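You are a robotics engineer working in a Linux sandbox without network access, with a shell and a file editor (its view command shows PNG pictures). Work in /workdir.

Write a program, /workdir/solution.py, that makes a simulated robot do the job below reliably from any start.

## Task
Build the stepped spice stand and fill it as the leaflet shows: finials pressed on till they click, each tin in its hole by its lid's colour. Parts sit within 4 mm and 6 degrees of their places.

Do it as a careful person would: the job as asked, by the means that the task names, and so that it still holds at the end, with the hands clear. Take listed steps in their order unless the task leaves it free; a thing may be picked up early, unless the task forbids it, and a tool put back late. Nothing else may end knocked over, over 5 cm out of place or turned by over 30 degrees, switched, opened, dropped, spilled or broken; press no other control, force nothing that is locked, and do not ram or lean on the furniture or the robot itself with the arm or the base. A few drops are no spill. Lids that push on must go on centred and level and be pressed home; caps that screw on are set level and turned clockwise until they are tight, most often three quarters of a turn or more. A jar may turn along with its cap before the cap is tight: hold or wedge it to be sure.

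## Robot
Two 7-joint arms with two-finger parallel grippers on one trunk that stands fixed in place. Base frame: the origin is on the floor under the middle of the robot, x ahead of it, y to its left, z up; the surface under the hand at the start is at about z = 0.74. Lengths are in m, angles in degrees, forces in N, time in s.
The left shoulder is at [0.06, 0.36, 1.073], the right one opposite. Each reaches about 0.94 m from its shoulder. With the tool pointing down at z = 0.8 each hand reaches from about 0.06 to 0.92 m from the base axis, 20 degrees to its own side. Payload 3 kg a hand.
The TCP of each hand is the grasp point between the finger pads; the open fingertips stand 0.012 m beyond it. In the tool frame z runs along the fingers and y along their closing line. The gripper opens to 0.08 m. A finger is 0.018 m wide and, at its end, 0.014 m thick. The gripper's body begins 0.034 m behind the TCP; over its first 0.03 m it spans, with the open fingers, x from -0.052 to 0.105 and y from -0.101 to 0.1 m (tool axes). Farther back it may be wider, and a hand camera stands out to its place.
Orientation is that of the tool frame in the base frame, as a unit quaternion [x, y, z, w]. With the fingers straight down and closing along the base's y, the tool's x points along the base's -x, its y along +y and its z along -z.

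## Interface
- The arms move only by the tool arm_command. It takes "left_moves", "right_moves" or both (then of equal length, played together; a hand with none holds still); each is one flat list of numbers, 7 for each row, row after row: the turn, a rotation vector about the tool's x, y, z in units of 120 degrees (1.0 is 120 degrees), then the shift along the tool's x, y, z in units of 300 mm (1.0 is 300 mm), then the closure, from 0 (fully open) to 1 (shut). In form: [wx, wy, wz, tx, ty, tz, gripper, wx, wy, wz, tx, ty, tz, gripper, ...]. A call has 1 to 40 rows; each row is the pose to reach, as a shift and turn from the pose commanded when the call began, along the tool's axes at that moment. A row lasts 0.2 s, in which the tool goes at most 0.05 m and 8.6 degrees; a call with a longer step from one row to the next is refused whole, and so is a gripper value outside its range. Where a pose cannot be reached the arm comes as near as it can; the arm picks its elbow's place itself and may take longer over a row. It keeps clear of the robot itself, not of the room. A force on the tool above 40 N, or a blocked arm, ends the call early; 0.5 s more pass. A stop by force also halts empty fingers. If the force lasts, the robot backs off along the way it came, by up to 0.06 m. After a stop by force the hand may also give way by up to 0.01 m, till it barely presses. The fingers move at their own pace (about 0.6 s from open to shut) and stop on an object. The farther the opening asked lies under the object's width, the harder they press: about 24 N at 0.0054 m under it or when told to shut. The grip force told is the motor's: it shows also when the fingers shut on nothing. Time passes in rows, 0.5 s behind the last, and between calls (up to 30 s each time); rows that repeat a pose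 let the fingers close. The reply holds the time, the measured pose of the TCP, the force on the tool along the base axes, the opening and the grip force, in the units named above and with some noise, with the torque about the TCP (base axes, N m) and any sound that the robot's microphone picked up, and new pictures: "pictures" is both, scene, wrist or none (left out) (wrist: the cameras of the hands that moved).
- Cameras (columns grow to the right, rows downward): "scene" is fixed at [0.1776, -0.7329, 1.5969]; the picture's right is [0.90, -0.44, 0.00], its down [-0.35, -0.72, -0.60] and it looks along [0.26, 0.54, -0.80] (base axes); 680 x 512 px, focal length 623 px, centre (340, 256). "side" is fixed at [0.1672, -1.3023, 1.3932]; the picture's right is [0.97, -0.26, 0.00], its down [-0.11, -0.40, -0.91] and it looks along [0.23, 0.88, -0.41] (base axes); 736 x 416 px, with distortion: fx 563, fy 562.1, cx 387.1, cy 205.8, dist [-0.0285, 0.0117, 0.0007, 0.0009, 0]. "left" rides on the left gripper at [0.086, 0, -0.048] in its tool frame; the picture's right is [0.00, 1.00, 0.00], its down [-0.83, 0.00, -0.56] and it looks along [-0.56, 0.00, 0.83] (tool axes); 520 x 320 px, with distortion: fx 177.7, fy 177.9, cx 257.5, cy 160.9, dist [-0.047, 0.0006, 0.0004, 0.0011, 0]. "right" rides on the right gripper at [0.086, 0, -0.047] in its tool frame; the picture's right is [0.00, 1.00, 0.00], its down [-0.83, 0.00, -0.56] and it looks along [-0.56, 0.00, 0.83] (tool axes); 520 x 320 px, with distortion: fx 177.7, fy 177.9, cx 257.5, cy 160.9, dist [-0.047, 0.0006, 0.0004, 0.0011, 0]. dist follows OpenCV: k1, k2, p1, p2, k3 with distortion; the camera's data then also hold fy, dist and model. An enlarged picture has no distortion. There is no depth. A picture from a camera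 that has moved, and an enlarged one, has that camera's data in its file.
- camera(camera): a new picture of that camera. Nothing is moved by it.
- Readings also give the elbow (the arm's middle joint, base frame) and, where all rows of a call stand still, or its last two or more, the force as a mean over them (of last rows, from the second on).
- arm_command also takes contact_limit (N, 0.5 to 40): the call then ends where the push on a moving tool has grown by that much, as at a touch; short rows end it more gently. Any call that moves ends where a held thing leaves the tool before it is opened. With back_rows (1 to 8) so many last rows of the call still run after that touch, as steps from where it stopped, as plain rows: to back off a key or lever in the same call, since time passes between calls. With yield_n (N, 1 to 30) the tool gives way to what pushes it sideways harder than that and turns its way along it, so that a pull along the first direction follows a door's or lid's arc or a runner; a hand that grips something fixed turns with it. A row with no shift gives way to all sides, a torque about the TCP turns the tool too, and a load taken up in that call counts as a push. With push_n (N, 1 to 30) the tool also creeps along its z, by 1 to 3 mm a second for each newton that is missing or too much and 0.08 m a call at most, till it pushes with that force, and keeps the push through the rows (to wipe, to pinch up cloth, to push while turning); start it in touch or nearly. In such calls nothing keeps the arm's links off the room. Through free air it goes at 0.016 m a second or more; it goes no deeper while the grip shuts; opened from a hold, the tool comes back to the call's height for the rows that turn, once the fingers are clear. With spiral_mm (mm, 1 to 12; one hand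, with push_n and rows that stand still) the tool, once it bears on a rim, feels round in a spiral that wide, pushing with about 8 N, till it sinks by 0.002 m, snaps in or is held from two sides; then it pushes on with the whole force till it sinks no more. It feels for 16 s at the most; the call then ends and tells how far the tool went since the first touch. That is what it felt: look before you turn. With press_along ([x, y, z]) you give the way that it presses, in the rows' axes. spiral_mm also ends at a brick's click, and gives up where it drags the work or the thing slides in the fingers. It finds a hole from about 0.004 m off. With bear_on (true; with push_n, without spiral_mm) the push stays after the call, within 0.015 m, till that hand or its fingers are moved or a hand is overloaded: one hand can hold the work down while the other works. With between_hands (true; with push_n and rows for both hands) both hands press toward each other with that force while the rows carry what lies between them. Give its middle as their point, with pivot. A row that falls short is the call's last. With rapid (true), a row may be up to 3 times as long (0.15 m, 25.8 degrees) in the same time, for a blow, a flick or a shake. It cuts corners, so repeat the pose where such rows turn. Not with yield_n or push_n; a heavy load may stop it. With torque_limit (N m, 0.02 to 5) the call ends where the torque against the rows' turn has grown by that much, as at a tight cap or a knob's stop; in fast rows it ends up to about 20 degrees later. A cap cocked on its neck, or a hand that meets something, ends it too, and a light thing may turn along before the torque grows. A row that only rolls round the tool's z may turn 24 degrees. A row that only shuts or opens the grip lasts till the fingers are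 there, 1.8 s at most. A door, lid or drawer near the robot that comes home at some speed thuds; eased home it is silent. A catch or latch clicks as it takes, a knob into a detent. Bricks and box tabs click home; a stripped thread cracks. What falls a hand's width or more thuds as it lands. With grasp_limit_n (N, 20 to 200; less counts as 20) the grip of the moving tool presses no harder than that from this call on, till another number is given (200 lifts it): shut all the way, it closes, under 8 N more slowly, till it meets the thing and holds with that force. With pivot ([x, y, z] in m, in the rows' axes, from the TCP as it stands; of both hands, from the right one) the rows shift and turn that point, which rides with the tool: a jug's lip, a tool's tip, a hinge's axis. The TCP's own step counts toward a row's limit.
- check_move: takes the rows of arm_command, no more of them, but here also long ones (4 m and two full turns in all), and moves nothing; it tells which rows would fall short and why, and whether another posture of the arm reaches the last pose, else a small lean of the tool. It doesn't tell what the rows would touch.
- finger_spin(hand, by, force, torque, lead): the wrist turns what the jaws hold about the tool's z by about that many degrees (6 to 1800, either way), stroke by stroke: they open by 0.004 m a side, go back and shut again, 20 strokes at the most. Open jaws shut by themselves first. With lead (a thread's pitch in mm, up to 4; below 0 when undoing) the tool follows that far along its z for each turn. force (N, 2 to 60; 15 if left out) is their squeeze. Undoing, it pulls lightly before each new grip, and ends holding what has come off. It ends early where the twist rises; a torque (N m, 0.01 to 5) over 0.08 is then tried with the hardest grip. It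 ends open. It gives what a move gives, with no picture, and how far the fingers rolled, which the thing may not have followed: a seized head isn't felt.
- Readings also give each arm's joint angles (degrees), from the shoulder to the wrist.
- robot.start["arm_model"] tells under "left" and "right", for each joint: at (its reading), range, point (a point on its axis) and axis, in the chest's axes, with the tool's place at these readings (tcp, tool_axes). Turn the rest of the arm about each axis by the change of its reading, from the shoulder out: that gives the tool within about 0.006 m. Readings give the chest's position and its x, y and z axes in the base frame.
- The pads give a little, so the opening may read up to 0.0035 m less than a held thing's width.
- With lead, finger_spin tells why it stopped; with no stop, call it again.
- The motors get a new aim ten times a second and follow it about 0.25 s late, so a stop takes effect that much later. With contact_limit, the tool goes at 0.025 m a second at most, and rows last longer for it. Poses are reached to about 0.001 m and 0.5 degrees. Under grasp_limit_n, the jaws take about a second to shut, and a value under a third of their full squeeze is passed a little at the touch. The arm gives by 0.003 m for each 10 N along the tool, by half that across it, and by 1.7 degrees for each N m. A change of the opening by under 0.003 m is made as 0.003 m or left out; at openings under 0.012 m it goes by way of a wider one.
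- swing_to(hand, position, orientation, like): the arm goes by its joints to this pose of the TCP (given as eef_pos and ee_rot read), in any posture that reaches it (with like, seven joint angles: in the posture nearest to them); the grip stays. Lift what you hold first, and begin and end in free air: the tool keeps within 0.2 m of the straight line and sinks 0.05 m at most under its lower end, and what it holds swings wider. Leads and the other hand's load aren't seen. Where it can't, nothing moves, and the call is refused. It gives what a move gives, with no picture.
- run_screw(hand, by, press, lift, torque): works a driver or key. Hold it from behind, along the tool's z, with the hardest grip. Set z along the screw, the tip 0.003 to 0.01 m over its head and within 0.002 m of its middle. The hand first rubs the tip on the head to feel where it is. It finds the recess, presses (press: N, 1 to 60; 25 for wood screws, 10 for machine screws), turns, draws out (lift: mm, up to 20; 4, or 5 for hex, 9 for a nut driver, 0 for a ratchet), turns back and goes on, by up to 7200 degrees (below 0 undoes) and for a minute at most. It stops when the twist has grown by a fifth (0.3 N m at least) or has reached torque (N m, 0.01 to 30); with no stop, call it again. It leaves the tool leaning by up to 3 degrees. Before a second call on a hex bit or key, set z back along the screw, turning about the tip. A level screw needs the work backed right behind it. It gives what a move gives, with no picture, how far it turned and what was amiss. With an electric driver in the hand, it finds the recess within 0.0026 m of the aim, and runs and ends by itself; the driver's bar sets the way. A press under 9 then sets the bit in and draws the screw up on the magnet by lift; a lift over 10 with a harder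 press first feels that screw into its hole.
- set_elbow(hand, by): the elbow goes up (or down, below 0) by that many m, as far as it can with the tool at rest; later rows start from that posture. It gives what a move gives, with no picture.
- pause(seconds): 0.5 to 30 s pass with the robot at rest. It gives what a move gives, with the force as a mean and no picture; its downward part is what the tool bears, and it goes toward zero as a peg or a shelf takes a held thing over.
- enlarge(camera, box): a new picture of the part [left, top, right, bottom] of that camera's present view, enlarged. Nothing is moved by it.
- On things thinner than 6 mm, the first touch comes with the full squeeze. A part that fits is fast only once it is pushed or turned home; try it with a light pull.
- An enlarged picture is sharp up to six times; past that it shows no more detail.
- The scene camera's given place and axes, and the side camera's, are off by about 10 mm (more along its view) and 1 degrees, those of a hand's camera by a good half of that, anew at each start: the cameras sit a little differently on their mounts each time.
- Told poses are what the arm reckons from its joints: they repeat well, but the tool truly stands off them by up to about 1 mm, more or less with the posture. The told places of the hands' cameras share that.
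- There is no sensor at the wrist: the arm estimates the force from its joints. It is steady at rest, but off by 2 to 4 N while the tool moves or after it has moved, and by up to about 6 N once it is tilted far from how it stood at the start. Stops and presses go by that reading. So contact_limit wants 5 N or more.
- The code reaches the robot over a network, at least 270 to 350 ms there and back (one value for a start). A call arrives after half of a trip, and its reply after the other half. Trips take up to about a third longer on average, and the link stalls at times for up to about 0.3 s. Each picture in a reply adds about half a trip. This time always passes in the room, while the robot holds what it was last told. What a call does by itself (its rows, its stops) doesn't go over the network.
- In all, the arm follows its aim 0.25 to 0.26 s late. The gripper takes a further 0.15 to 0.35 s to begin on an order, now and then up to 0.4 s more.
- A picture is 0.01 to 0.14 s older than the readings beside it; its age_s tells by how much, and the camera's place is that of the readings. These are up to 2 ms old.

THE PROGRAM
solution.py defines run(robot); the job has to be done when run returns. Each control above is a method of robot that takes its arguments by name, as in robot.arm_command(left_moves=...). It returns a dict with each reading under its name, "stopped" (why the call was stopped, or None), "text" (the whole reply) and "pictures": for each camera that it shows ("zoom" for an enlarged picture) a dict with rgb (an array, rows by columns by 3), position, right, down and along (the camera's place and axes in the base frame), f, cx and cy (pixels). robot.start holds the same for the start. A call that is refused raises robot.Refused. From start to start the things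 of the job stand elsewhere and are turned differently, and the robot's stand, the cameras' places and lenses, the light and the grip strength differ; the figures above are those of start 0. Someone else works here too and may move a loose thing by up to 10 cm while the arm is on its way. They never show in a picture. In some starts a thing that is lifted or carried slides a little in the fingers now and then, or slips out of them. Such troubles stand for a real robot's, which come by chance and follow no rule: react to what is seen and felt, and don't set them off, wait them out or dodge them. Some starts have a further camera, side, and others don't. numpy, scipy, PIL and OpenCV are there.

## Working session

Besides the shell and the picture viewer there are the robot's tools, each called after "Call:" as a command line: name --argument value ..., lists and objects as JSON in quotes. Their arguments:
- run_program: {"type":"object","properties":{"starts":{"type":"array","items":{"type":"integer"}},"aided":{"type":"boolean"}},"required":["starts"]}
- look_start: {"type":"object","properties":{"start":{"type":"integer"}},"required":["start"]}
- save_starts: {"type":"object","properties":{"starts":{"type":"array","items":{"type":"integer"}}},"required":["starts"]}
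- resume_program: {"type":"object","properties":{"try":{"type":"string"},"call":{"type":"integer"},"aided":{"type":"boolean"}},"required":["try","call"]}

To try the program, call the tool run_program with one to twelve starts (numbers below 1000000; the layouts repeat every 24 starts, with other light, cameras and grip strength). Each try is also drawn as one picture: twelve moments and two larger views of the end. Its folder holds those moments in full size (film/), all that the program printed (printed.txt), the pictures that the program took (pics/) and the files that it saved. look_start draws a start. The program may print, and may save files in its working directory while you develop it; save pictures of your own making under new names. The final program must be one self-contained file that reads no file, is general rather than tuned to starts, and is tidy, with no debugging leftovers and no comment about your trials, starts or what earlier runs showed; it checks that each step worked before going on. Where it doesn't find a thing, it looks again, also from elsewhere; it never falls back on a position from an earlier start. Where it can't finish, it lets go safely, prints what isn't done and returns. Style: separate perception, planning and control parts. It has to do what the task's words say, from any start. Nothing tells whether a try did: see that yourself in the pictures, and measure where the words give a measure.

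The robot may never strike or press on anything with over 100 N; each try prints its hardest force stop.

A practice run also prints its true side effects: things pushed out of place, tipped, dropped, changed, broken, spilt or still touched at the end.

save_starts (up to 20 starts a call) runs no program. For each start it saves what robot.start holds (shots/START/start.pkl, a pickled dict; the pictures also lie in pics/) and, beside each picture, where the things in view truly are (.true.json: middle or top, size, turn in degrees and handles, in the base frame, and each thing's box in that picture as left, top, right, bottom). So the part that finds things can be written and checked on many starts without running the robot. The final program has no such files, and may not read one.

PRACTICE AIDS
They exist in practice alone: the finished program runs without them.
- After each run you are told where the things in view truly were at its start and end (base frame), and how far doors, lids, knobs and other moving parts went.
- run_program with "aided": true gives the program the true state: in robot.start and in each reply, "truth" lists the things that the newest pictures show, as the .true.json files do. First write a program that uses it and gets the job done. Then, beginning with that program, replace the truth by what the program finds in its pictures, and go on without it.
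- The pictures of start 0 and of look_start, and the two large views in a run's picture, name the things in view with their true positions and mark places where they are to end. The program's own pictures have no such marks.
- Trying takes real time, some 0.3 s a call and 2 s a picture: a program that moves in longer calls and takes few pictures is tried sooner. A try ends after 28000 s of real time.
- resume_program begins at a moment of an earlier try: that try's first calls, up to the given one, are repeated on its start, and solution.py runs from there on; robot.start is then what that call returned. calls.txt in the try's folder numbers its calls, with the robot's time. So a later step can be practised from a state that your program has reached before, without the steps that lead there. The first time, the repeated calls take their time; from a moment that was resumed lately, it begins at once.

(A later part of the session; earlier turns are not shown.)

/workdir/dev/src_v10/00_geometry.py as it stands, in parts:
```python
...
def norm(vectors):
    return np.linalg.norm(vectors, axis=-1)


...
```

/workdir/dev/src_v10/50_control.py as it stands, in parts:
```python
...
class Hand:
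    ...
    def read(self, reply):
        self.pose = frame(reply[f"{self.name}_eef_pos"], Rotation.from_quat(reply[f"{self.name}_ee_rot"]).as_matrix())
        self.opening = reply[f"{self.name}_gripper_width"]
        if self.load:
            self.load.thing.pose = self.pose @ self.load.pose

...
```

View /tmp/ends.png

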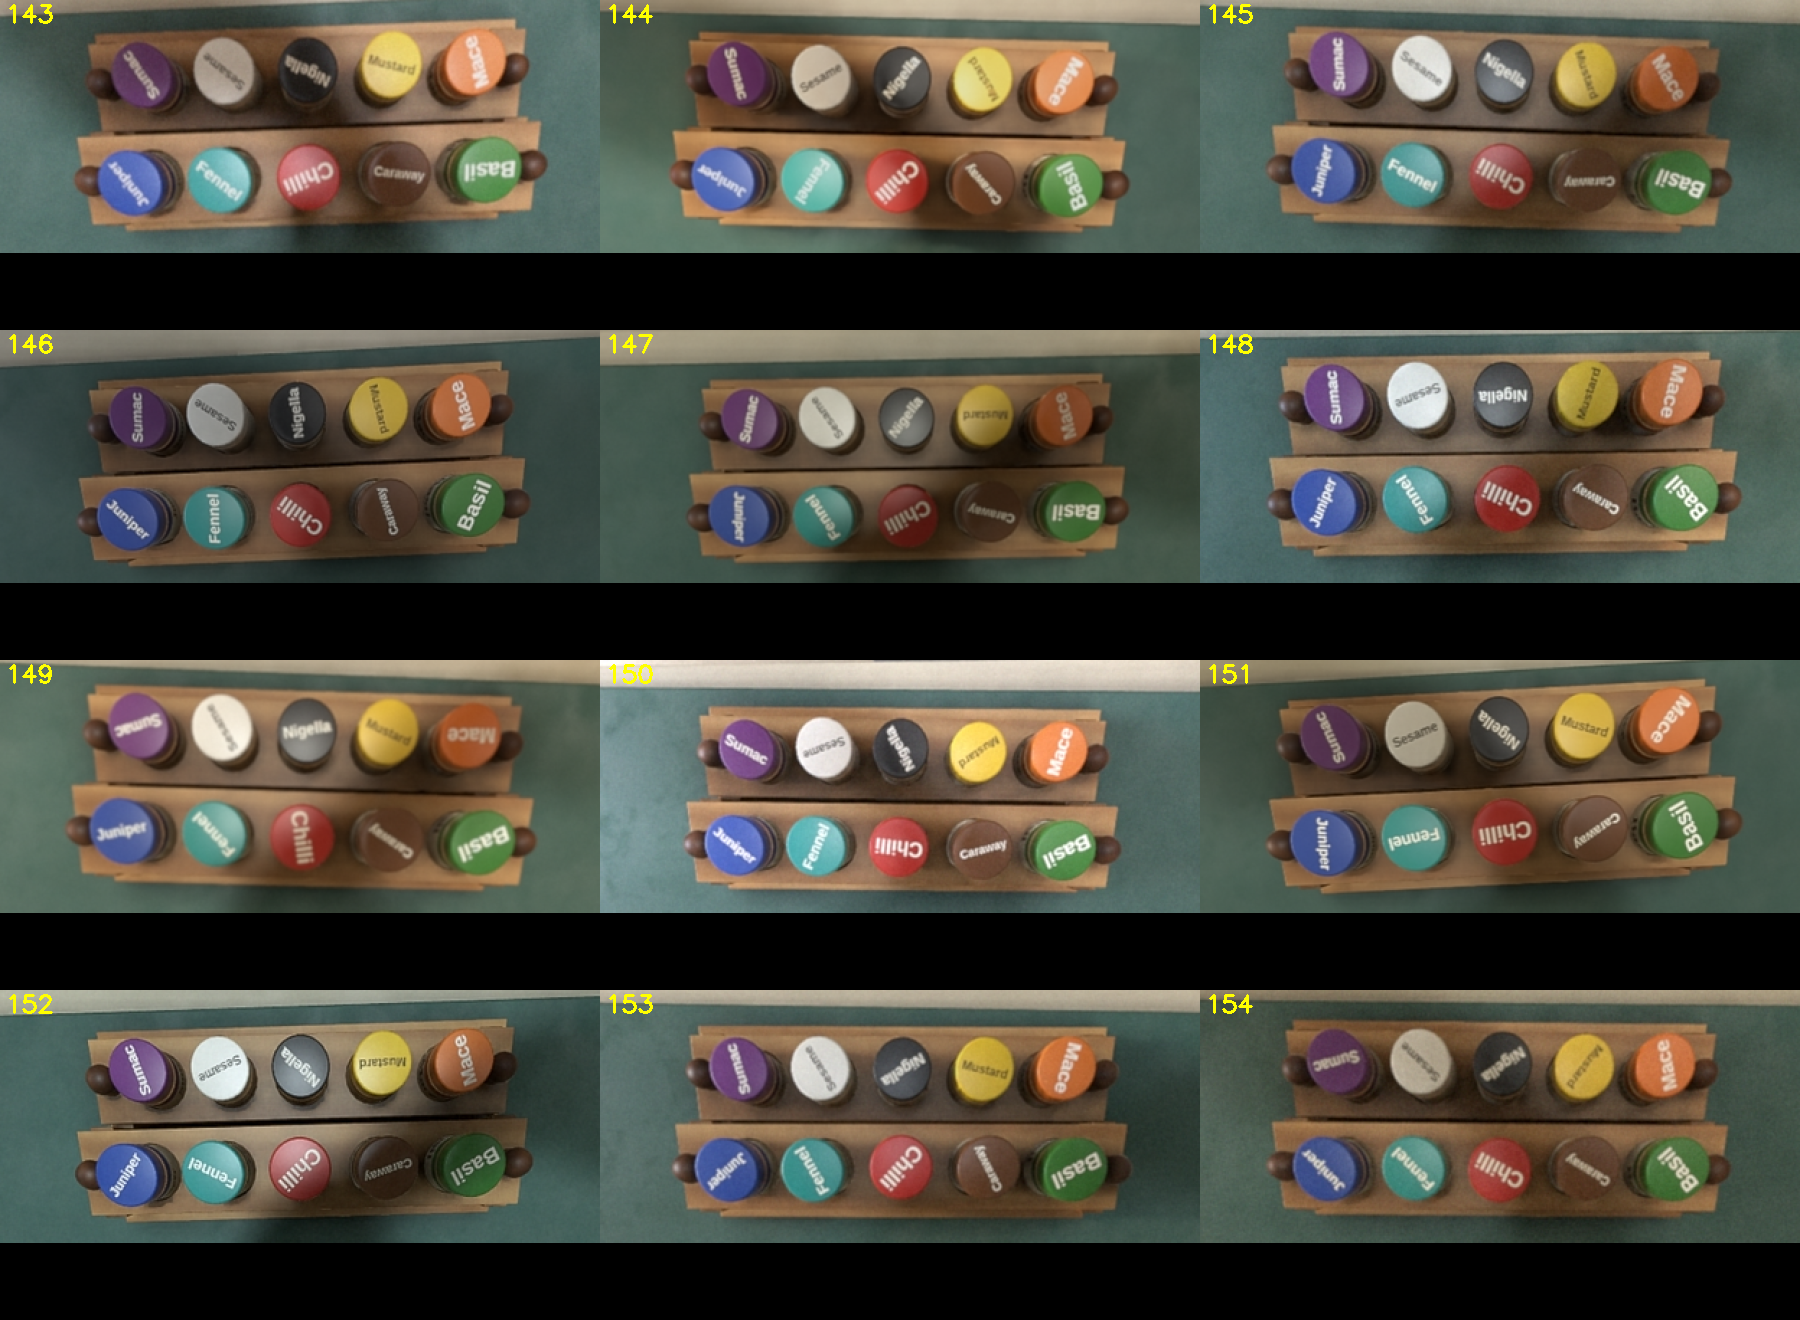

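```bash
cd /workdir; cat > dev/tol.py <<'EOF'
import numpy as np, sys
# per start: plinth x y yaw | side side riser rail rail (x y yaw) | ten tins (x y), in mm
def check(text):
    for line in text.strip().splitlines():
        s,*v=line.replace('|',' ').split(); v=np.array(v,float)
        p,yaw=v[:2],v[2]+90; c,si=np.cos(np.radians(yaw)),np.sin(np.radians(yaw)); R=np.array([[c,-si],[si,c]])
        wood=v[3:18].reshape(5,3); tins=v[18:].reshape(10,2)
        lw=(wood[:,:2]-p)@R; lt=(tins-p)@R
        gw=np.array([[0,137*np.sign(lw[0,1])],[0,137*np.sign(lw[1,1])],[31,0],[31*np.sign(lw[3,0]),0],[31*np.sign(lw[4,0]),0]])
        gt=np.array([[x,y] for x in (31,-31) for y in (102,51,0,-51,-102)])
        da=np.abs((wood[:,2]-v[2]+90)%180-90)
        print(s,'wood max %.1f mm %.0f deg; tins max %.1f mm'%(np.linalg.norm(lw-gw,axis=1).max(),da.max(),np.linalg.norm(lt-gt,axis=1).max()))
check(sys.stdin.read())
EOF
python3 dev/tol.py <<'EOF'
143 378 -199 -88|374 -61 -88 384 -335 -89 410 -198 92 411 -198 92 348 -199 -88|408 -96 410 -147 412 -198 414 -249 415 -300 345 -97 347 -148 350 -198 350 -249 352 -299
144 408 -66 -92|411 70 -92 403 -204 -92 439 -68 -92 377 -66 88 439 -68 -92|442 32 440 -19 438 -69 438 -118 437 -170 380 35 378 -16 377 -66 376 -117 374 -169
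145 455 -49 -91|458 88 -91 452 -186 -92 486 -50 -92 424 -48 88 486 -49 -91|489 54 487 2 485 -49 485 -100 483 -151 427 54 425 3 424 -48 422 -98 420 -149
146 361 -88 -87|355 48 -87 367 -225 -88 392 -88 -87 391 -88 93 330 -90 -87|386 14 389 -36 393 -88 394 -139 395 -190 326 13 328 -39 331 -90 332 -142 334 -192
147 407 -43 -90|406 93 -90 407 -181 -90 438 -43 90 376 -43 90 437 -43 -90|437 58 436 7 438 -44 438 -95 437 -145 377 59 376 7 377 -44 376 -95 377 -145
148 453 25 -90|452 162 -90 454 -112 -89 484 25 -90 422 25 -90 483 25 90|483 127 482 77 483 26 483 -25 484 -77 422 127 422 76 423 25 423 -26 424 -77
149 458 -85 -91|455 -221 -91 462 53 -91 489 -85 -91 489 -85 88 427 -83 -91|492 18 491 -34 489 -85 487 -135 486 -187 430 18 428 -32 427 -82 425 -133 424 -184
150 354 -156 -91|351 -293 -91 357 -19 -91 385 -156 89 385 -157 89 323 -156 -91|387 -56 386 -107 384 -159 383 -209 382 -260 326 -53 325 -106 322 -157 321 -207 322 -258
151 421 -104 -87|413 33 -87 428 -241 -87 452 -101 93 451 -102 93 390 -105 -87|446 -1 448 -51 450 -102 453 -153 457 -204 385 -3 388 -54 390 -105 394 -156 396 -207
152 426 -89 -88|421 47 -88 429 -227 -88 457 -88 92 456 -90 92 394 -91 -88|453 11 455 -40 455 -91 457 -142 459 -193 391 11 392 -40 394 -91 396 -141 397 -192
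153 434 -44 -90|432 -182 -90 434 92 -91 465 -44 -90 403 -45 90 464 -46 -90|464 56 463 5 463 -46 464 -98 464 -148 404 58 404 7 404 -45 403 -96 404 -147
154 543 -117 -91|541 -253 -91 545 21 -91 574 -117 89 574 -116 89 512 -115 -91|575 -14 574 -65 575 -117 573 -166 574 -218 513 -14 514 -64 512 -115 511 -165 510 -217
EOF
```

```text
143 wood max 2.0 mm 1 deg; tins max 3.6 mm
144 wood max 2.0 mm 0 deg; tins max 3.0 mm
145 wood max 0.6 mm 1 deg; tins max 2.7 mm
146 wood max 1.9 mm 1 deg; tins max 2.9 mm
147 wood max 1.4 mm 0 deg; tins max 2.2 mm
148 wood max 1.0 mm 1 deg; tins max 2.2 mm
149 wood max 1.9 mm 1 deg; tins max 2.7 mm
150 wood max 0.6 mm 0 deg; tins max 2.7 mm
151 wood max 1.4 mm 0 deg; tins max 2.0 mm
152 wood max 2.3 mm 0 deg; tins max 3.7 mm
153 wood max 2.2 mm 1 deg; tins max 3.2 mm
154 wood max 1.5 mm 0 deg; tins max 2.5 mm
```

Call:
run_program --starts '[155,156,157,158,159,160,161,162,163,164,165,166]' --aided false

```text
start 155: the program ran to its end; ended at 671 s after 359 calls; force stops 0; side effects: none; picture: runs/081_start155/film.png
truly, at the start (base frame, m): rack plinth middle [0.371, -0.063, 0.769], turned -92.0 degrees; stepped side middle [0.352, -0.262, 0.799], turned -92.0 degrees; stepped side middle [0.35, -0.312, 0.799], turned -92.0 degrees; riser block middle [0.458, -0.44, 0.769], turned -178.0 degrees; holed rail middle [0.504, -0.069, 0.756], turned -92.0 degrees; holed rail middle [0.59, -0.073, 0.756], turned -92.0 degrees; basil tin middle [0.531, 0.143, 0.792], turned -107.0 degrees; caraway tin middle [0.398, 0.216, 0.792], turned -90.0 degrees; chilli tin middle [0.466, 0.213, 0.792], turned -73.0 degrees; fennel tin middle [0.599, 0.14, 0.792], turned -107.0 degrees; juniper tin middle [0.301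, 0.247, 0.792], turned -120.0 degrees; mace tin middle [0.463, 0.146, 0.792], turned -73.0 degrees; mustard tin middle [0.61, 0.226, 0.792], turned 31.0 degrees; nigella tin middle [0.311, 0.138, 0.792], turned -112.0 degrees; sesame tin middle [0.544, 0.304, 0.758], turned -3.0 degrees; sumac tin middle [0.395, 0.149, 0.792], turned -107.0 degrees
truly, at the end (base frame, m): rack plinth middle [0.371, -0.063, 0.769], turned -93.0 degrees; stepped side middle [0.376, 0.073, 0.807], turned -92.0 degrees; stepped side middle [0.364, -0.199, 0.807], turned -93.0 degrees; riser block middle [0.401, -0.064, 0.789], turned -93.0 degrees; holed rail middle [0.339, -0.062, 0.806], turned -93.0 degrees; holed rail middle [0.4, -0.064, 0.841], turned -93.0 degrees; basil tin middle [0.405, 0.037, 0.847], turned -124.0 degrees; caraway tin middle [0.402, -0.013, 0.847], turned -123.0 degrees; chilli tin middle [0.401, -0.063, 0.847], turned -76.0 degrees; fennel tin middle [0.398, -0.115, 0.847], turned -110.0 degrees; juniper tin middle [0.395, -0.165, 0.847], turned -153.0 degrees; mace tin middle [0.344, 0.04, 0.812], turned -166.0 degrees; mustard tin middle [0.342, -0.011, 0.812], turned 28.0 degrees; nigella tin middle [0.339, -0.061, 0.812], turned -160.0 degrees; sesame tin middle [0.337, -0.112, 0.812], turned 69.0 degrees; sumac tin middle [0.335, -0.163, 0.812], turned -155.0 degrees
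the stand is built and filled

start 156: the program ran to its end; ended at 1851 s after 771 calls; force stops 0; side effects: sr sumac on the floor; picture: runs/081_start156/film.png
truly, at the start (base frame, m): rack plinth middle [0.413, -0.143, 0.769], turned -92.0 degrees; stepped side middle [0.397, -0.342, 0.799], turned -92.0 degrees; stepped side middle [0.395, -0.392, 0.799], turned -92.0 degrees; riser block middle [0.478, -0.475, 0.769], turned -2.0 degrees; holed rail middle [0.546, -0.146, 0.756], turned -92.0 degrees; holed rail middle [0.632, -0.149, 0.756], turned -92.0 degrees; basil tin middle [0.57, 0.066, 0.792], turned -107.0 degrees; caraway tin middle [0.436, 0.137, 0.792], turned -90.0 degrees; chilli tin middle [0.504, 0.135, 0.792], turned -73.0 degrees; fennel tin middle [0.623, 0.032, 0.792], turned 1.0 degrees; juniper tin middle [0.377, 0.194, 0.78], turned -158.0 degrees; mace tin middle [0.504, 0.049, 0.792], turned 96.0 degrees; mustard tin middle [0.649, 0.14, 0.792], turned -179.0 degrees; nigella tin middle [0.366, 0.072, 0.792], turned -90.0 degrees; sesame tin middle [0.572, 0.133, 0.792], turned -73.0 degrees; sumac tin middle [0.434, 0.07, 0.792], turned -107.0 degrees
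truly, at the end (base frame, m): rack plinth middle [0.414, -0.143, 0.769], turned -92.0 degrees; stepped side middle [0.408, -0.28, 0.807], turned -93.0 degrees; stepped side middle [0.42, -0.006, 0.807], turned -92.0 degrees; riser block middle [0.445, -0.144, 0.789], turned 87.0 degrees; holed rail middle [0.445, -0.144, 0.841], turned 87.0 degrees; holed rail middle [0.383, -0.142, 0.806], turned -92.0 degrees; basil tin middle [0.45, -0.041, 0.847], turned -154.0 degrees; caraway tin middle [0.448, -0.093, 0.847], turned -119.0 degrees; chilli tin middle [0.445, -0.144, 0.847], turned -62.0 degrees; fennel tin middle [0.442, -0.195, 0.847], turned -2.0 degrees; juniper tin middle [0.44, -0.245, 0.847], turned 155.0 degrees; mace tin middle [0.388, -0.041, 0.812], turned 3.0 degrees; mustard tin middle [0.386, -0.091, 0.812], turned 103.0 degrees; nigella tin middle [0.383, -0.142, 0.812], turned -137.0 degrees; sesame tin middle [0.381, -0.193, 0.812], turned -149.0 degrees; sumac tin middle [0.175, 0.281, 0.04], turned 61.0 degrees
brown tin: the brown tin slipped out of the fingers
red tin: the red tin slipped out of the fingers
red tin: the red tin slipped out of the fingers
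red tin: the red tin slipped out of the fingers
red tin: the red tin slipped out of the fingers
red tin: the red tin slipped out of the fingers
purple tin: the purple tin isn't where it was
not done: purple tin

start 157: the program ran to its end; ended at 791 s after 402 calls; force stops 0; side effects: none; picture: runs/081_start157/film.png
truly, at the start (base frame, m): rack plinth middle [0.416, -0.116, 0.769], turned -90.0 degrees; stepped side middle [0.405, -0.316, 0.799], turned -90.0 degrees; stepped side middle [0.405, -0.366, 0.799], turned -90.0 degrees; riser block middle [0.582, -0.499, 0.769], turned -17.0 degrees; holed rail middle [0.549, -0.117, 0.756], turned -90.0 degrees; holed rail middle [0.635, -0.118, 0.756], turned -90.0 degrees; basil tin middle [0.569, 0.096, 0.792], turned -105.0 degrees; caraway tin middle [0.436, 0.194, 0.792], turned -69.0 degrees; chilli tin middle [0.506, 0.218, 0.78], turned -18.0 degrees; fennel tin middle [0.637, 0.095, 0.792], turned -105.0 degrees; juniper tin middle [0.325, 0.272, 0.758], turned 0.0 degrees; mace tin middle [0.501, 0.096, 0.792], turned -71.0 degrees; mustard tin middle [0.645, 0.191, 0.792], turned -120.0 degrees; nigella tin middle [0.365, 0.097, 0.792], turned -88.0 degrees; sesame tin middle [0.569, 0.163, 0.792], turned -71.0 degrees; sumac tin middle [0.433, 0.097, 0.792], turned -105.0 degrees
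truly, at the end (base frame, m): rack plinth middle [0.417, -0.118, 0.769], turned -90.0 degrees; stepped side middle [0.417, 0.019, 0.807], turned -90.0 degrees; stepped side middle [0.417, -0.256, 0.807], turned -90.0 degrees; riser block middle [0.448, -0.119, 0.789], turned 90.0 degrees; holed rail middle [0.449, -0.118, 0.841], turned 90.0 degrees; holed rail middle [0.387, -0.118, 0.806], turned -90.0 degrees; basil tin middle [0.45, -0.016, 0.847], turned -98.0 degrees; caraway tin middle [0.449, -0.067, 0.847], turned -99.0 degrees; chilli tin middle [0.449, -0.119, 0.847], turned -63.0 degrees; fennel tin middle [0.449, -0.17, 0.847], turned -136.0 degrees; juniper tin middle [0.449, -0.221, 0.847], turned -163.0 degrees; mace tin middle [0.387, -0.017, 0.812], turned -42.0 degrees; mustard tin middle [0.386, -0.066, 0.812], turned -105.0 degrees; nigella tin middle [0.387, -0.118, 0.812], turned -127.0 degrees; sesame tin middle [0.387, -0.169, 0.812], turned -131.0 degrees; sumac tin middle [0.387, -0.22, 0.812], turned -150.0 degrees
back right finial: the finial isn't where it was
green tin: the green tin slipped out of the fingers
green tin: the green tin slipped out of the fingers
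the stand is built and filled

start 158: the program ran to its end; ended at 848 s after 426 calls; force stops 0; side effects: none; picture: runs/081_start158/film.png
truly, at the start (base frame, m): rack plinth middle [0.535, -0.013, 0.769], turned -89.0 degrees; stepped side middle [0.528, -0.213, 0.799], turned -89.0 degrees; stepped side middle [0.529, -0.263, 0.799], turned -89.0 degrees; riser block middle [0.696, -0.399, 0.769], turned -45.0 degrees; holed rail middle [0.668, -0.011, 0.756], turned -89.0 degrees; holed rail middle [0.754, -0.009, 0.756], turned -89.0 degrees; basil tin middle [0.682, 0.202, 0.792], turned -104.0 degrees; caraway tin middle [0.545, 0.267, 0.792], turned -87.0 degrees; chilli tin middle [0.613, 0.268, 0.792], turned -70.0 degrees; fennel tin middle [0.745, 0.227, 0.792], turned -119.0 degrees; juniper tin middle [0.445, 0.359, 0.758], turned -179.0 degrees; mace tin middle [0.608, 0.189, 0.792], turned -64.0 degrees; mustard tin middle [0.76, 0.379, 0.758], turned -179.0 degrees; nigella tin middle [0.444, 0.178, 0.792], turned 85.0 degrees; sesame tin middle [0.694, 0.298, 0.792], turned 165.0 degrees; sumac tin middle [0.52, 0.188, 0.792], turned -118.0 degrees
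truly, at the end (base frame, m): rack plinth middle [0.534, -0.013, 0.769], turned -89.0 degrees; stepped side middle [0.532, 0.124, 0.807], turned -89.0 degrees; stepped side middle [0.536, -0.15, 0.807], turned -89.0 degrees; riser block middle [0.565, -0.012, 0.789], turned 91.0 degrees; holed rail middle [0.503, -0.013, 0.806], turned 91.0 degrees; holed rail middle [0.565, -0.013, 0.841], turned -89.0 degrees; basil tin middle [0.563, 0.088, 0.847], turned -94.0 degrees; caraway tin middle [0.563, 0.038, 0.847], turned -118.0 degrees; chilli tin middle [0.565, -0.012, 0.847], turned -86.0 degrees; fennel tin middle [0.566, -0.064, 0.847], turned -150.0 degrees; juniper tin middle [0.567, -0.115, 0.847], turned -26.0 degrees; mace tin middle [0.503, 0.088, 0.812], turned -19.0 degrees; mustard tin middle [0.503, 0.037, 0.812], turned 22.0 degrees; nigella tin middle [0.504, -0.013, 0.812], turned 26.0 degrees; sesame tin middle [0.504, -0.064, 0.812], turned -179.0 degrees; sumac tin middle [0.505, -0.115, 0.812], turned -178.0 degrees
green tin: the green tin slipped out of the fingers
green tin: the green tin slipped out of the fingers
the stand is built and filled

start 159: the program ran to its end; ended at 783 s after 415 calls; force stops 0; side effects: none; picture: runs/081_start159/film.png
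truly, at the start (base frame, m): rack plinth middle [0.488, -0.013, 0.769], turned -89.0 degrees; stepped side middle [0.483, -0.213, 0.799], turned -89.0 degrees; stepped side middle [0.484, -0.263, 0.799], turned -89.0 degrees; riser block middle [0.558, -0.382, 0.769], turned 161.0 degrees; holed rail middle [0.621, -0.01, 0.756], turned -89.0 degrees; holed rail middle [0.707, -0.008, 0.756], turned -89.0 degrees; basil tin middle [0.635, 0.203, 0.792], turned -104.0 degrees; caraway tin middle [0.497, 0.267, 0.792], turned -87.0 degrees; chilli tin middle [0.565, 0.269, 0.792], turned -70.0 degrees; fennel tin middle [0.703, 0.205, 0.792], turned -104.0 degrees; juniper tin middle [0.435, 0.288, 0.792], turned 113.0 degrees; mace tin middle [0.567, 0.202, 0.792], turned -70.0 degrees; mustard tin middle [0.696, 0.285, 0.792], turned 168.0 degrees; nigella tin middle [0.403, 0.224, 0.792], turned 29.0 degrees; sesame tin middle [0.626, 0.376, 0.758], turned 3.0 degrees; sumac tin middle [0.499, 0.2, 0.792], turned -104.0 degrees
truly, at the end (base frame, m): rack plinth middle [0.489, -0.013, 0.769], turned -89.0 degrees; stepped side middle [0.487, 0.124, 0.807], turned -89.0 degrees; stepped side middle [0.492, -0.151, 0.807], turned -89.0 degrees; riser block middle [0.52, -0.013, 0.789], turned -89.0 degrees; holed rail middle [0.521, -0.012, 0.841], turned 91.0 degrees; holed rail middle [0.459, -0.014, 0.806], turned -89.0 degrees; basil tin middle [0.519, 0.09, 0.847], turned -95.0 degrees; caraway tin middle [0.52, 0.04, 0.847], turned -130.0 degrees; chilli tin middle [0.521, -0.012, 0.847], turned -99.0 degrees; fennel tin middle [0.523, -0.062, 0.847], turned -133.0 degrees; juniper tin middle [0.523, -0.113, 0.847], turned 84.0 degrees; mace tin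 middle [0.457, 0.087, 0.812], turned -38.0 degrees; mustard tin middle [0.457, 0.037, 0.812], turned 166.0 degrees; nigella tin middle [0.459, -0.014, 0.812], turned 45.0 degrees; sesame tin middle [0.461, -0.064, 0.812], turned -159.0 degrees; sumac tin middle [0.461, -0.116, 0.812], turned -72.0 degrees
back rail: the holed rail slipped out of the fingers
green tin: the green tin slipped out of the fingers
the stand is built and filled

start 160: the program ran to its end; ended at 763 s after 405 calls; force stops 0; side effects: none; picture: runs/081_start160/film.png
truly, at the start (base frame, m): rack plinth middle [0.488, -0.144, 0.769], turned -89.0 degrees; stepped side middle [0.481, -0.344, 0.799], turned -89.0 degrees; stepped side middle [0.482, -0.394, 0.799], turned -89.0 degrees; riser block middle [0.534, -0.545, 0.768], turned 141.0 degrees; holed rail middle [0.621, -0.142, 0.756], turned -89.0 degrees; holed rail middle [0.707, -0.14, 0.756], turned -89.0 degrees; basil tin middle [0.635, 0.072, 0.792], turned -104.0 degrees; caraway tin middle [0.458, 0.19, 0.78], turned -91.0 degrees; chilli tin middle [0.531, 0.163, 0.792], turned 1.0 degrees; fennel tin middle [0.725, 0.076, 0.792], turned 172.0 degrees; juniper tin middle [0.43, 0.135, 0.792], turned -87.0 degrees; mace tin middle [0.574, 0.065, 0.792], turned -125.0 degrees; mustard tin middle [0.735, 0.235, 0.758], turned -179.0 degrees; nigella tin middle [0.397, 0.072, 0.792], turned 176.0 degrees; sesame tin middle [0.634, 0.139, 0.792], turned -70.0 degrees; sumac tin middle [0.458, 0.07, 0.792], turned -104.0 degrees
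truly, at the end (base frame, m): rack plinth middle [0.488, -0.144, 0.769], turned -89.0 degrees; stepped side middle [0.485, -0.006, 0.807], turned -89.0 degrees; stepped side middle [0.49, -0.28, 0.807], turned -89.0 degrees; riser block middle [0.52, -0.143, 0.789], turned -89.0 degrees; holed rail middle [0.519, -0.142, 0.841], turned 91.0 degrees; holed rail middle [0.457, -0.143, 0.806], turned -89.0 degrees; basil tin middle [0.517, -0.04, 0.847], turned -74.0 degrees; caraway tin middle [0.518, -0.091, 0.847], turned -120.0 degrees; chilli tin middle [0.519, -0.143, 0.847], turned -28.0 degrees; fennel tin middle [0.52, -0.194, 0.847], turned 142.0 degrees; juniper tin middle [0.521, -0.244, 0.847], turned -116.0 degrees; mace tin middle [0.456, -0.042, 0.812], turned -64.0 degrees; mustard tin middle [0.456, -0.091, 0.812], turned -77.0 degrees; nigella tin middle [0.458, -0.142, 0.812], turned 102.0 degrees; sesame tin middle [0.459, -0.193, 0.812], turned -136.0 degrees; sumac tin middle [0.46, -0.244, 0.812], turned -163.0 degrees
front left finial: the finial slipped out of the fingers
white tin: the white tin slipped out of the fingers
the stand is built and filled

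start 161: the program ran to its end; ended at 683 s after 361 calls; force stops 0; side effects: none; picture: runs/081_start161/film.png
truly, at the start (base frame, m): rack plinth middle [0.514, -0.045, 0.769], turned -90.0 degrees; stepped side middle [0.504, -0.245, 0.799], turned -90.0 degrees; stepped side middle [0.504, -0.295, 0.799], turned -90.0 degrees; riser block middle [0.686, -0.415, 0.769], turned 157.0 degrees; holed rail middle [0.647, -0.045, 0.756], turned -90.0 degrees; holed rail middle [0.757, -0.044, 0.756], turned 84.0 degrees; basil tin middle [0.665, 0.168, 0.792], turned -105.0 degrees; caraway tin middle [0.519, 0.268, 0.792], turned 93.0 degrees; chilli tin middle [0.591, 0.256, 0.792], turned -125.0 degrees; fennel tin middle [0.737, 0.207, 0.792], turned -13.0 degrees; juniper tin middle [0.444, 0.255, 0.792], turned -31.0 degrees; mace tin middle [0.597, 0.168, 0.792], turned -71.0 degrees; mustard tin middle [0.762, 0.337, 0.758], turned -180.0 degrees; nigella tin middle [0.461, 0.168, 0.792], turned -88.0 degrees; sesame tin middle [0.705, 0.289, 0.78], turned 165.0 degrees; sumac tin middle [0.529, 0.168, 0.792], turned -105.0 degrees
truly, at the end (base frame, m): rack plinth middle [0.515, -0.044, 0.769], turned -90.0 degrees; stepped side middle [0.515, 0.094, 0.807], turned -90.0 degrees; stepped side middle [0.515, -0.18, 0.807], turned -90.0 degrees; riser block middle [0.546, -0.043, 0.789], turned -90.0 degrees; holed rail middle [0.485, -0.043, 0.806], turned 90.0 degrees; holed rail middle [0.547, -0.042, 0.841], turned 90.0 degrees; basil tin middle [0.547, 0.06, 0.847], turned -135.0 degrees; caraway tin middle [0.546, 0.008, 0.847], turned 63.0 degrees; chilli tin middle [0.546, -0.043, 0.847], turned -140.0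 degrees; fennel tin middle [0.547, -0.093, 0.847], turned -59.0 degrees; juniper tin middle [0.547, -0.143, 0.847], turned -61.0 degrees; mace tin middle [0.485, 0.058, 0.812], turned -41.0 degrees; mustard tin middle [0.485, 0.008, 0.812], turned 6.0 degrees; nigella tin middle [0.486, -0.043, 0.812], turned -148.0 degrees; sesame tin middle [0.485, -0.095, 0.812], turned 164.0 degrees; sumac tin middle [0.485, -0.144, 0.812], turned -75.0 degrees
the stand is built and filled

start 162: the program ran to its end; ended at 660 s after 353 calls; force stops 0; side effects: none; picture: runs/081_start162/film.png
truly, at the start (base frame, m): rack plinth middle [0.388, -0.078, 0.769], turned -90.0 degrees; stepped side middle [0.378, -0.278, 0.799], turned -90.0 degrees; stepped side middle [0.378, -0.328, 0.799], turned -90.0 degrees; riser block middle [0.535, -0.434, 0.769], turned 15.0 degrees; holed rail middle [0.521, -0.078, 0.756], turned -90.0 degrees; holed rail middle [0.607, -0.078, 0.756], turned -90.0 degrees; basil tin middle [0.539, 0.135, 0.792], turned -105.0 degrees; caraway tin middle [0.403, 0.202, 0.792], turned -88.0 degrees; chilli tin middle [0.471, 0.202, 0.792], turned -71.0 degrees; fennel tin middle [0.607, 0.135, 0.792], turned -105.0 degrees; juniper tin middle [0.324, 0.192, 0.792], turned 138.0 degrees; mace tin middle [0.471, 0.135, 0.792], turned -71.0 degrees; mustard tin middle [0.613, 0.309, 0.758], turned -3.0 degrees; nigella tin middle [0.335, 0.135, 0.792], turned -88.0 degrees; sesame tin middle [0.539, 0.202, 0.792], turned -71.0 degrees; sumac tin middle [0.403, 0.135, 0.792], turned -105.0 degrees
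truly, at the end (base frame, m): rack plinth middle [0.388, -0.078, 0.769], turned -90.0 degrees; stepped side middle [0.389, 0.059, 0.807], turned -90.0 degrees; stepped side middle [0.389, -0.216, 0.807], turned -90.0 degrees; riser block middle [0.42, -0.078, 0.789], turned 90.0 degrees; holed rail middle [0.359, -0.078, 0.806], turned 90.0 degrees; holed rail middle [0.42, -0.078, 0.841], turned -90.0 degrees; basil tin middle [0.421, 0.024, 0.847], turned -60.0 degrees; caraway tin middle [0.421, -0.027, 0.847], turned -133.0 degrees; chilli tin middle [0.421, -0.077, 0.847], turned -131.0 degrees; fennel tin middle [0.421, -0.13, 0.847], turned -119.0 degrees; juniper tin middle [0.421, -0.18, 0.847], turned 108.0 degrees; mace tin middle [0.358, 0.024, 0.812], turned -160.0 degrees; mustard tin middle [0.359, -0.026, 0.812], turned 150.0 degrees; nigella tin middle [0.36, -0.078, 0.812], turned -133.0 degrees; sesame tin middle [0.359, -0.129, 0.812], turned -146.0 degrees; sumac tin middle [0.359, -0.18, 0.812], turned -165.0 degrees
the stand is built and filled

start 163: the program ran to its end; ended at 727 s after 395 calls; force stops 0; side effects: none; picture: runs/081_start163/film.png
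truly, at the start (base frame, m): rack plinth middle [0.458, -0.024, 0.769], turned -90.0 degrees; stepped side middle [0.448, -0.224, 0.799], turned -90.0 degrees; stepped side middle [0.448, -0.274, 0.799], turned -90.0 degrees; riser block middle [0.533, -0.354, 0.769], turned 0.0 degrees; holed rail middle [0.591, -0.024, 0.756], turned -90.0 degrees; holed rail middle [0.677, -0.024, 0.756], turned -90.0 degrees; basil tin middle [0.609, 0.189, 0.792], turned -105.0 degrees; caraway tin middle [0.473, 0.256, 0.792], turned -88.0 degrees; chilli tin middle [0.541, 0.256, 0.792], turned -71.0 degrees; fennel tin middle [0.692, 0.174, 0.792], turned 15.0 degrees; juniper tin middle [0.384, 0.272, 0.792], turned 31.0 degrees; mace tin middle [0.541, 0.189, 0.792], turned -71.0 degrees; mustard tin middle [0.699, 0.278, 0.792], turned 55.0 degrees; nigella tin middle [0.377, 0.184, 0.792], turned 16.0 degrees; sesame tin middle [0.635, 0.364, 0.758], turned 2.0 degrees; sumac tin middle [0.473, 0.189, 0.792], turned -105.0 degrees
truly, at the end (base frame, m): rack plinth middle [0.458, -0.024, 0.769], turned -90.0 degrees; stepped side middle [0.457, 0.113, 0.807], turned -90.0 degrees; stepped side middle [0.46, -0.161, 0.807], turned -90.0 degrees; riser block middle [0.49, -0.023, 0.789], turned 91.0 degrees; holed rail middle [0.428, -0.024, 0.806], turned 91.0 degrees; holed rail middle [0.49, -0.023, 0.841], turned -89.0 degrees; basil tin middle [0.488, 0.079, 0.847], turned -135.0 degrees; caraway tin middle [0.489, 0.028, 0.847], turned -132.0 degrees; chilli tin middle [0.49, -0.024, 0.847], turned -98.0 degrees; fennel tin middle [0.49, -0.074, 0.847], turned -14.0 degrees; juniper tin middle [0.491, -0.125, 0.847], turned -14.0 degrees; mace tin middle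 [0.427, 0.079, 0.812], turned -39.0 degrees; mustard tin middle [0.428, 0.028, 0.812], turned 55.0 degrees; nigella tin middle [0.429, -0.024, 0.812], turned -43.0 degrees; sesame tin middle [0.429, -0.074, 0.812], turned 126.0 degrees; sumac tin middle [0.429, -0.125, 0.812], turned -89.0 degrees
front rail: the holed rail slipped out of the fingers
back right finial: the finial isn't where it was
red tin: the red tin slipped out of the fingers
the stand is built and filled

start 164: the program ran to its end; ended at 1264 s after 621 calls; force stops 0; side effects: none; picture: runs/081_start164/film.png
truly, at the start (base frame, m): rack plinth middle [0.49, -0.009, 0.769], turned -89.0 degrees; stepped side middle [0.482, -0.21, 0.799], turned -89.0 degrees; stepped side middle [0.482, -0.26, 0.799], turned -89.0 degrees; riser block middle [0.577, -0.402, 0.769], turned -40.0 degrees; holed rail middle [0.623, -0.008, 0.756], turned -89.0 degrees; holed rail middle [0.709, -0.007, 0.756], turned -89.0 degrees; basil tin middle [0.639, 0.205, 0.792], turned -104.0 degrees; caraway tin middle [0.486, 0.288, 0.792], turned 89.0 degrees; chilli tin middle [0.543, 0.271, 0.792], turned 82.0 degrees; fennel tin middle [0.707, 0.206, 0.792], turned -104.0 degrees; juniper tin middle [0.416, 0.357, 0.758], turned -1.0 degrees; mace tin middle [0.571, 0.204, 0.792], turned -70.0 degrees; mustard tin middle [0.706, 0.273, 0.792], turned -104.0 degrees; nigella tin middle [0.419, 0.225, 0.792], turned -117.0 degrees; sesame tin middle [0.647, 0.263, 0.792], turned 12.0 degrees; sumac tin middle [0.496, 0.219, 0.792], turned -87.0 degrees
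truly, at the end (base frame, m): rack plinth middle [0.489, -0.009, 0.769], turned -89.0 degrees; stepped side middle [0.487, 0.127, 0.807], turned -89.0 degrees; stepped side middle [0.49, -0.147, 0.807], turned -90.0 degrees; riser block middle [0.52, -0.008, 0.789], turned 91.0 degrees; holed rail middle [0.457, -0.01, 0.806], turned 91.0 degrees; holed rail middle [0.519, -0.009, 0.841], turned -89.0 degrees; basil tin middle [0.517, 0.092, 0.847], turned -63.0 degrees; caraway tin middle [0.518, 0.042, 0.847], turned 60.0 degrees; chilli tin middle [0.52, -0.009, 0.847], turned 67.0 degrees; fennel tin middle [0.519, -0.059, 0.847], turned -148.0 degrees; juniper tin middle [0.52, -0.111, 0.847], turned -134.0 degrees; mace tin middle [0.456, 0.092, 0.812], turned -124.0 degrees; mustard tin middle [0.457, 0.041, 0.812], turned -103.0 degrees; nigella tin middle [0.457, -0.01, 0.812], turned -101.0 degrees; sesame tin middle [0.458, -0.061, 0.812], turned -32.0 degrees; sumac tin middle [0.458, -0.112, 0.812], turned -162.0 degrees
green tin: the green tin slipped out of the fingers
green tin: no way to bring the green tin to its place
green tin: the green tin slipped out of the fingers
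orange tin: the fingers missed the orange tin
orange tin: the fingers missed the orange tin
white tin: the white tin slipped out of the fingers
the stand is built and filled

start 165: the program ran to its end; ended at 867 s after 466 calls; force stops 0; side effects: none; picture: runs/081_start165/film.png
truly, at the start (base frame, m): rack plinth middle [0.483, -0.01, 0.769], turned -93.0 degrees; stepped side middle [0.463, -0.21, 0.799], turned -93.0 degrees; stepped side middle [0.461, -0.26, 0.799], turned -93.0 degrees; riser block middle [0.575, -0.37, 0.769], turned -13.0 degrees; holed rail middle [0.616, -0.017, 0.756], turned -93.0 degrees; holed rail middle [0.72, 0.001, 0.756], turned 94.0 degrees; basil tin middle [0.644, 0.195, 0.792], turned -108.0 degrees; caraway tin middle [0.511, 0.269, 0.792], turned -91.0 degrees; chilli tin middle [0.577, 0.374, 0.758], turned 175.0 degrees; fennel tin middle [0.712, 0.192, 0.792], turned -108.0 degrees; juniper tin middle [0.458, 0.286, 0.792], turned -165.0 degrees; mace tin middle [0.576, 0.198, 0.792], turned -74.0 degrees; mustard tin middle [0.737, 0.27, 0.792], turned 97.0 degrees; nigella tin middle [0.44, 0.205, 0.792], turned -91.0 degrees; sesame tin middle [0.676, 0.26, 0.792], turned 127.0 degrees; sumac tin middle [0.508, 0.202, 0.792], turned -108.0 degrees
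truly, at the end (base frame, m): rack plinth middle [0.483, -0.015, 0.769], turned -93.0 degrees; stepped side middle [0.476, -0.151, 0.807], turned -93.0 degrees; stepped side middle [0.491, 0.122, 0.807], turned -93.0 degrees; riser block middle [0.515, -0.016, 0.789], turned 86.0 degrees; holed rail middle [0.453, -0.013, 0.806], turned 87.0 degrees; holed rail middle [0.515, -0.017, 0.841], turned 87.0 degrees; basil tin middle [0.52, 0.086, 0.847], turned -125.0 degrees; caraway tin middle [0.517, 0.035, 0.847], turned -109.0 degrees; chilli tin middle [0.514, -0.016, 0.847], turned 13.0 degrees; fennel tin middle [0.512, -0.068, 0.847], turned -137.0 degrees; juniper tin middle [0.51, -0.119, 0.847], turned 165.0 degrees; mace tin middle [0.459, 0.089, 0.812], turned -45.0 degrees; mustard tin middle [0.456, 0.038, 0.812], turned 97.0 degrees; nigella tin middle [0.453, -0.013, 0.812], turned -154.0 degrees; sesame tin middle [0.451, -0.065, 0.812], turned 139.0 degrees; sumac tin middle [0.447, -0.115, 0.812], turned 175.0 degrees
riser: the riser block isn't where it was
back right finial: the finial slipped out of the fingers
red tin: the red tin slipped out of the fingers
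red tin: the red tin slipped out of the fingers
teal tin: the teal tin slipped out of the fingers
the stand is built and filled

start 166: the program ran to its end; ended at 670 s after 358 calls; force stops 0; side effects: none; picture: runs/081_start166/film.png
truly, at the start (base frame, m): rack plinth middle [0.364, -0.095, 0.769], turned -90.0 degrees; stepped side middle [0.354, -0.295, 0.799], turned -90.0 degrees; stepped side middle [0.354, -0.345, 0.799], turned -90.0 degrees; riser block middle [0.493, -0.495, 0.768], turned 158.0 degrees; holed rail middle [0.497, -0.095, 0.756], turned -90.0 degrees; holed rail middle [0.583, -0.095, 0.756], turned -90.0 degrees; basil tin middle [0.515, 0.118, 0.792], turned -105.0 degrees; caraway tin middle [0.379, 0.185, 0.792], turned -88.0 degrees; chilli tin middle [0.457, 0.211, 0.792], turned -92.0 degrees; fennel tin middle [0.596, 0.134, 0.792], turned -38.0 degrees; juniper tin middle [0.32, 0.217, 0.792], turned 120.0 degrees; mace tin middle [0.447, 0.118, 0.792], turned -71.0 degrees; mustard tin middle [0.585, 0.213, 0.792], turned 73.0 degrees; nigella tin middle [0.281, 0.109, 0.792], turned -72.0 degrees; sesame tin middle [0.523, 0.24, 0.78], turned -125.0 degrees; sumac tin middle [0.379, 0.118, 0.792], turned -105.0 degrees
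truly, at the end (base frame, m): rack plinth middle [0.364, -0.093, 0.769], turned -90.0 degrees; stepped side middle [0.363, 0.043, 0.807], turned -90.0 degrees; stepped side middle [0.363, -0.231, 0.807], turned -90.0 degrees; riser block middle [0.394, -0.093, 0.789], turned -90.0 degrees; holed rail middle [0.394, -0.094, 0.841], turned 90.0 degrees; holed rail middle [0.333, -0.093, 0.806], turned -90.0 degrees; basil tin middle [0.394, 0.007, 0.847], turned -60.0 degrees; caraway tin middle [0.394, -0.044, 0.847], turned -103.0 degrees; chilli tin middle [0.394, -0.095, 0.847], turned -107.0 degrees; fennel tin middle [0.393, -0.146, 0.847], turned -52.0 degrees; juniper tin middle [0.393, -0.196, 0.847], turned 60.0 degrees; mace tin middle [0.333, 0.009, 0.812], turned -161.0 degrees; mustard tin middle [0.334, -0.042, 0.812], turned 88.0 degrees; nigella tin middle [0.334, -0.094, 0.812], turned -117.0 degrees; sesame tin middle [0.334, -0.144, 0.812], turned -110.0 degrees; sumac tin middle [0.334, -0.194, 0.812], turned -150.0 degrees
the stand is built and filled
```

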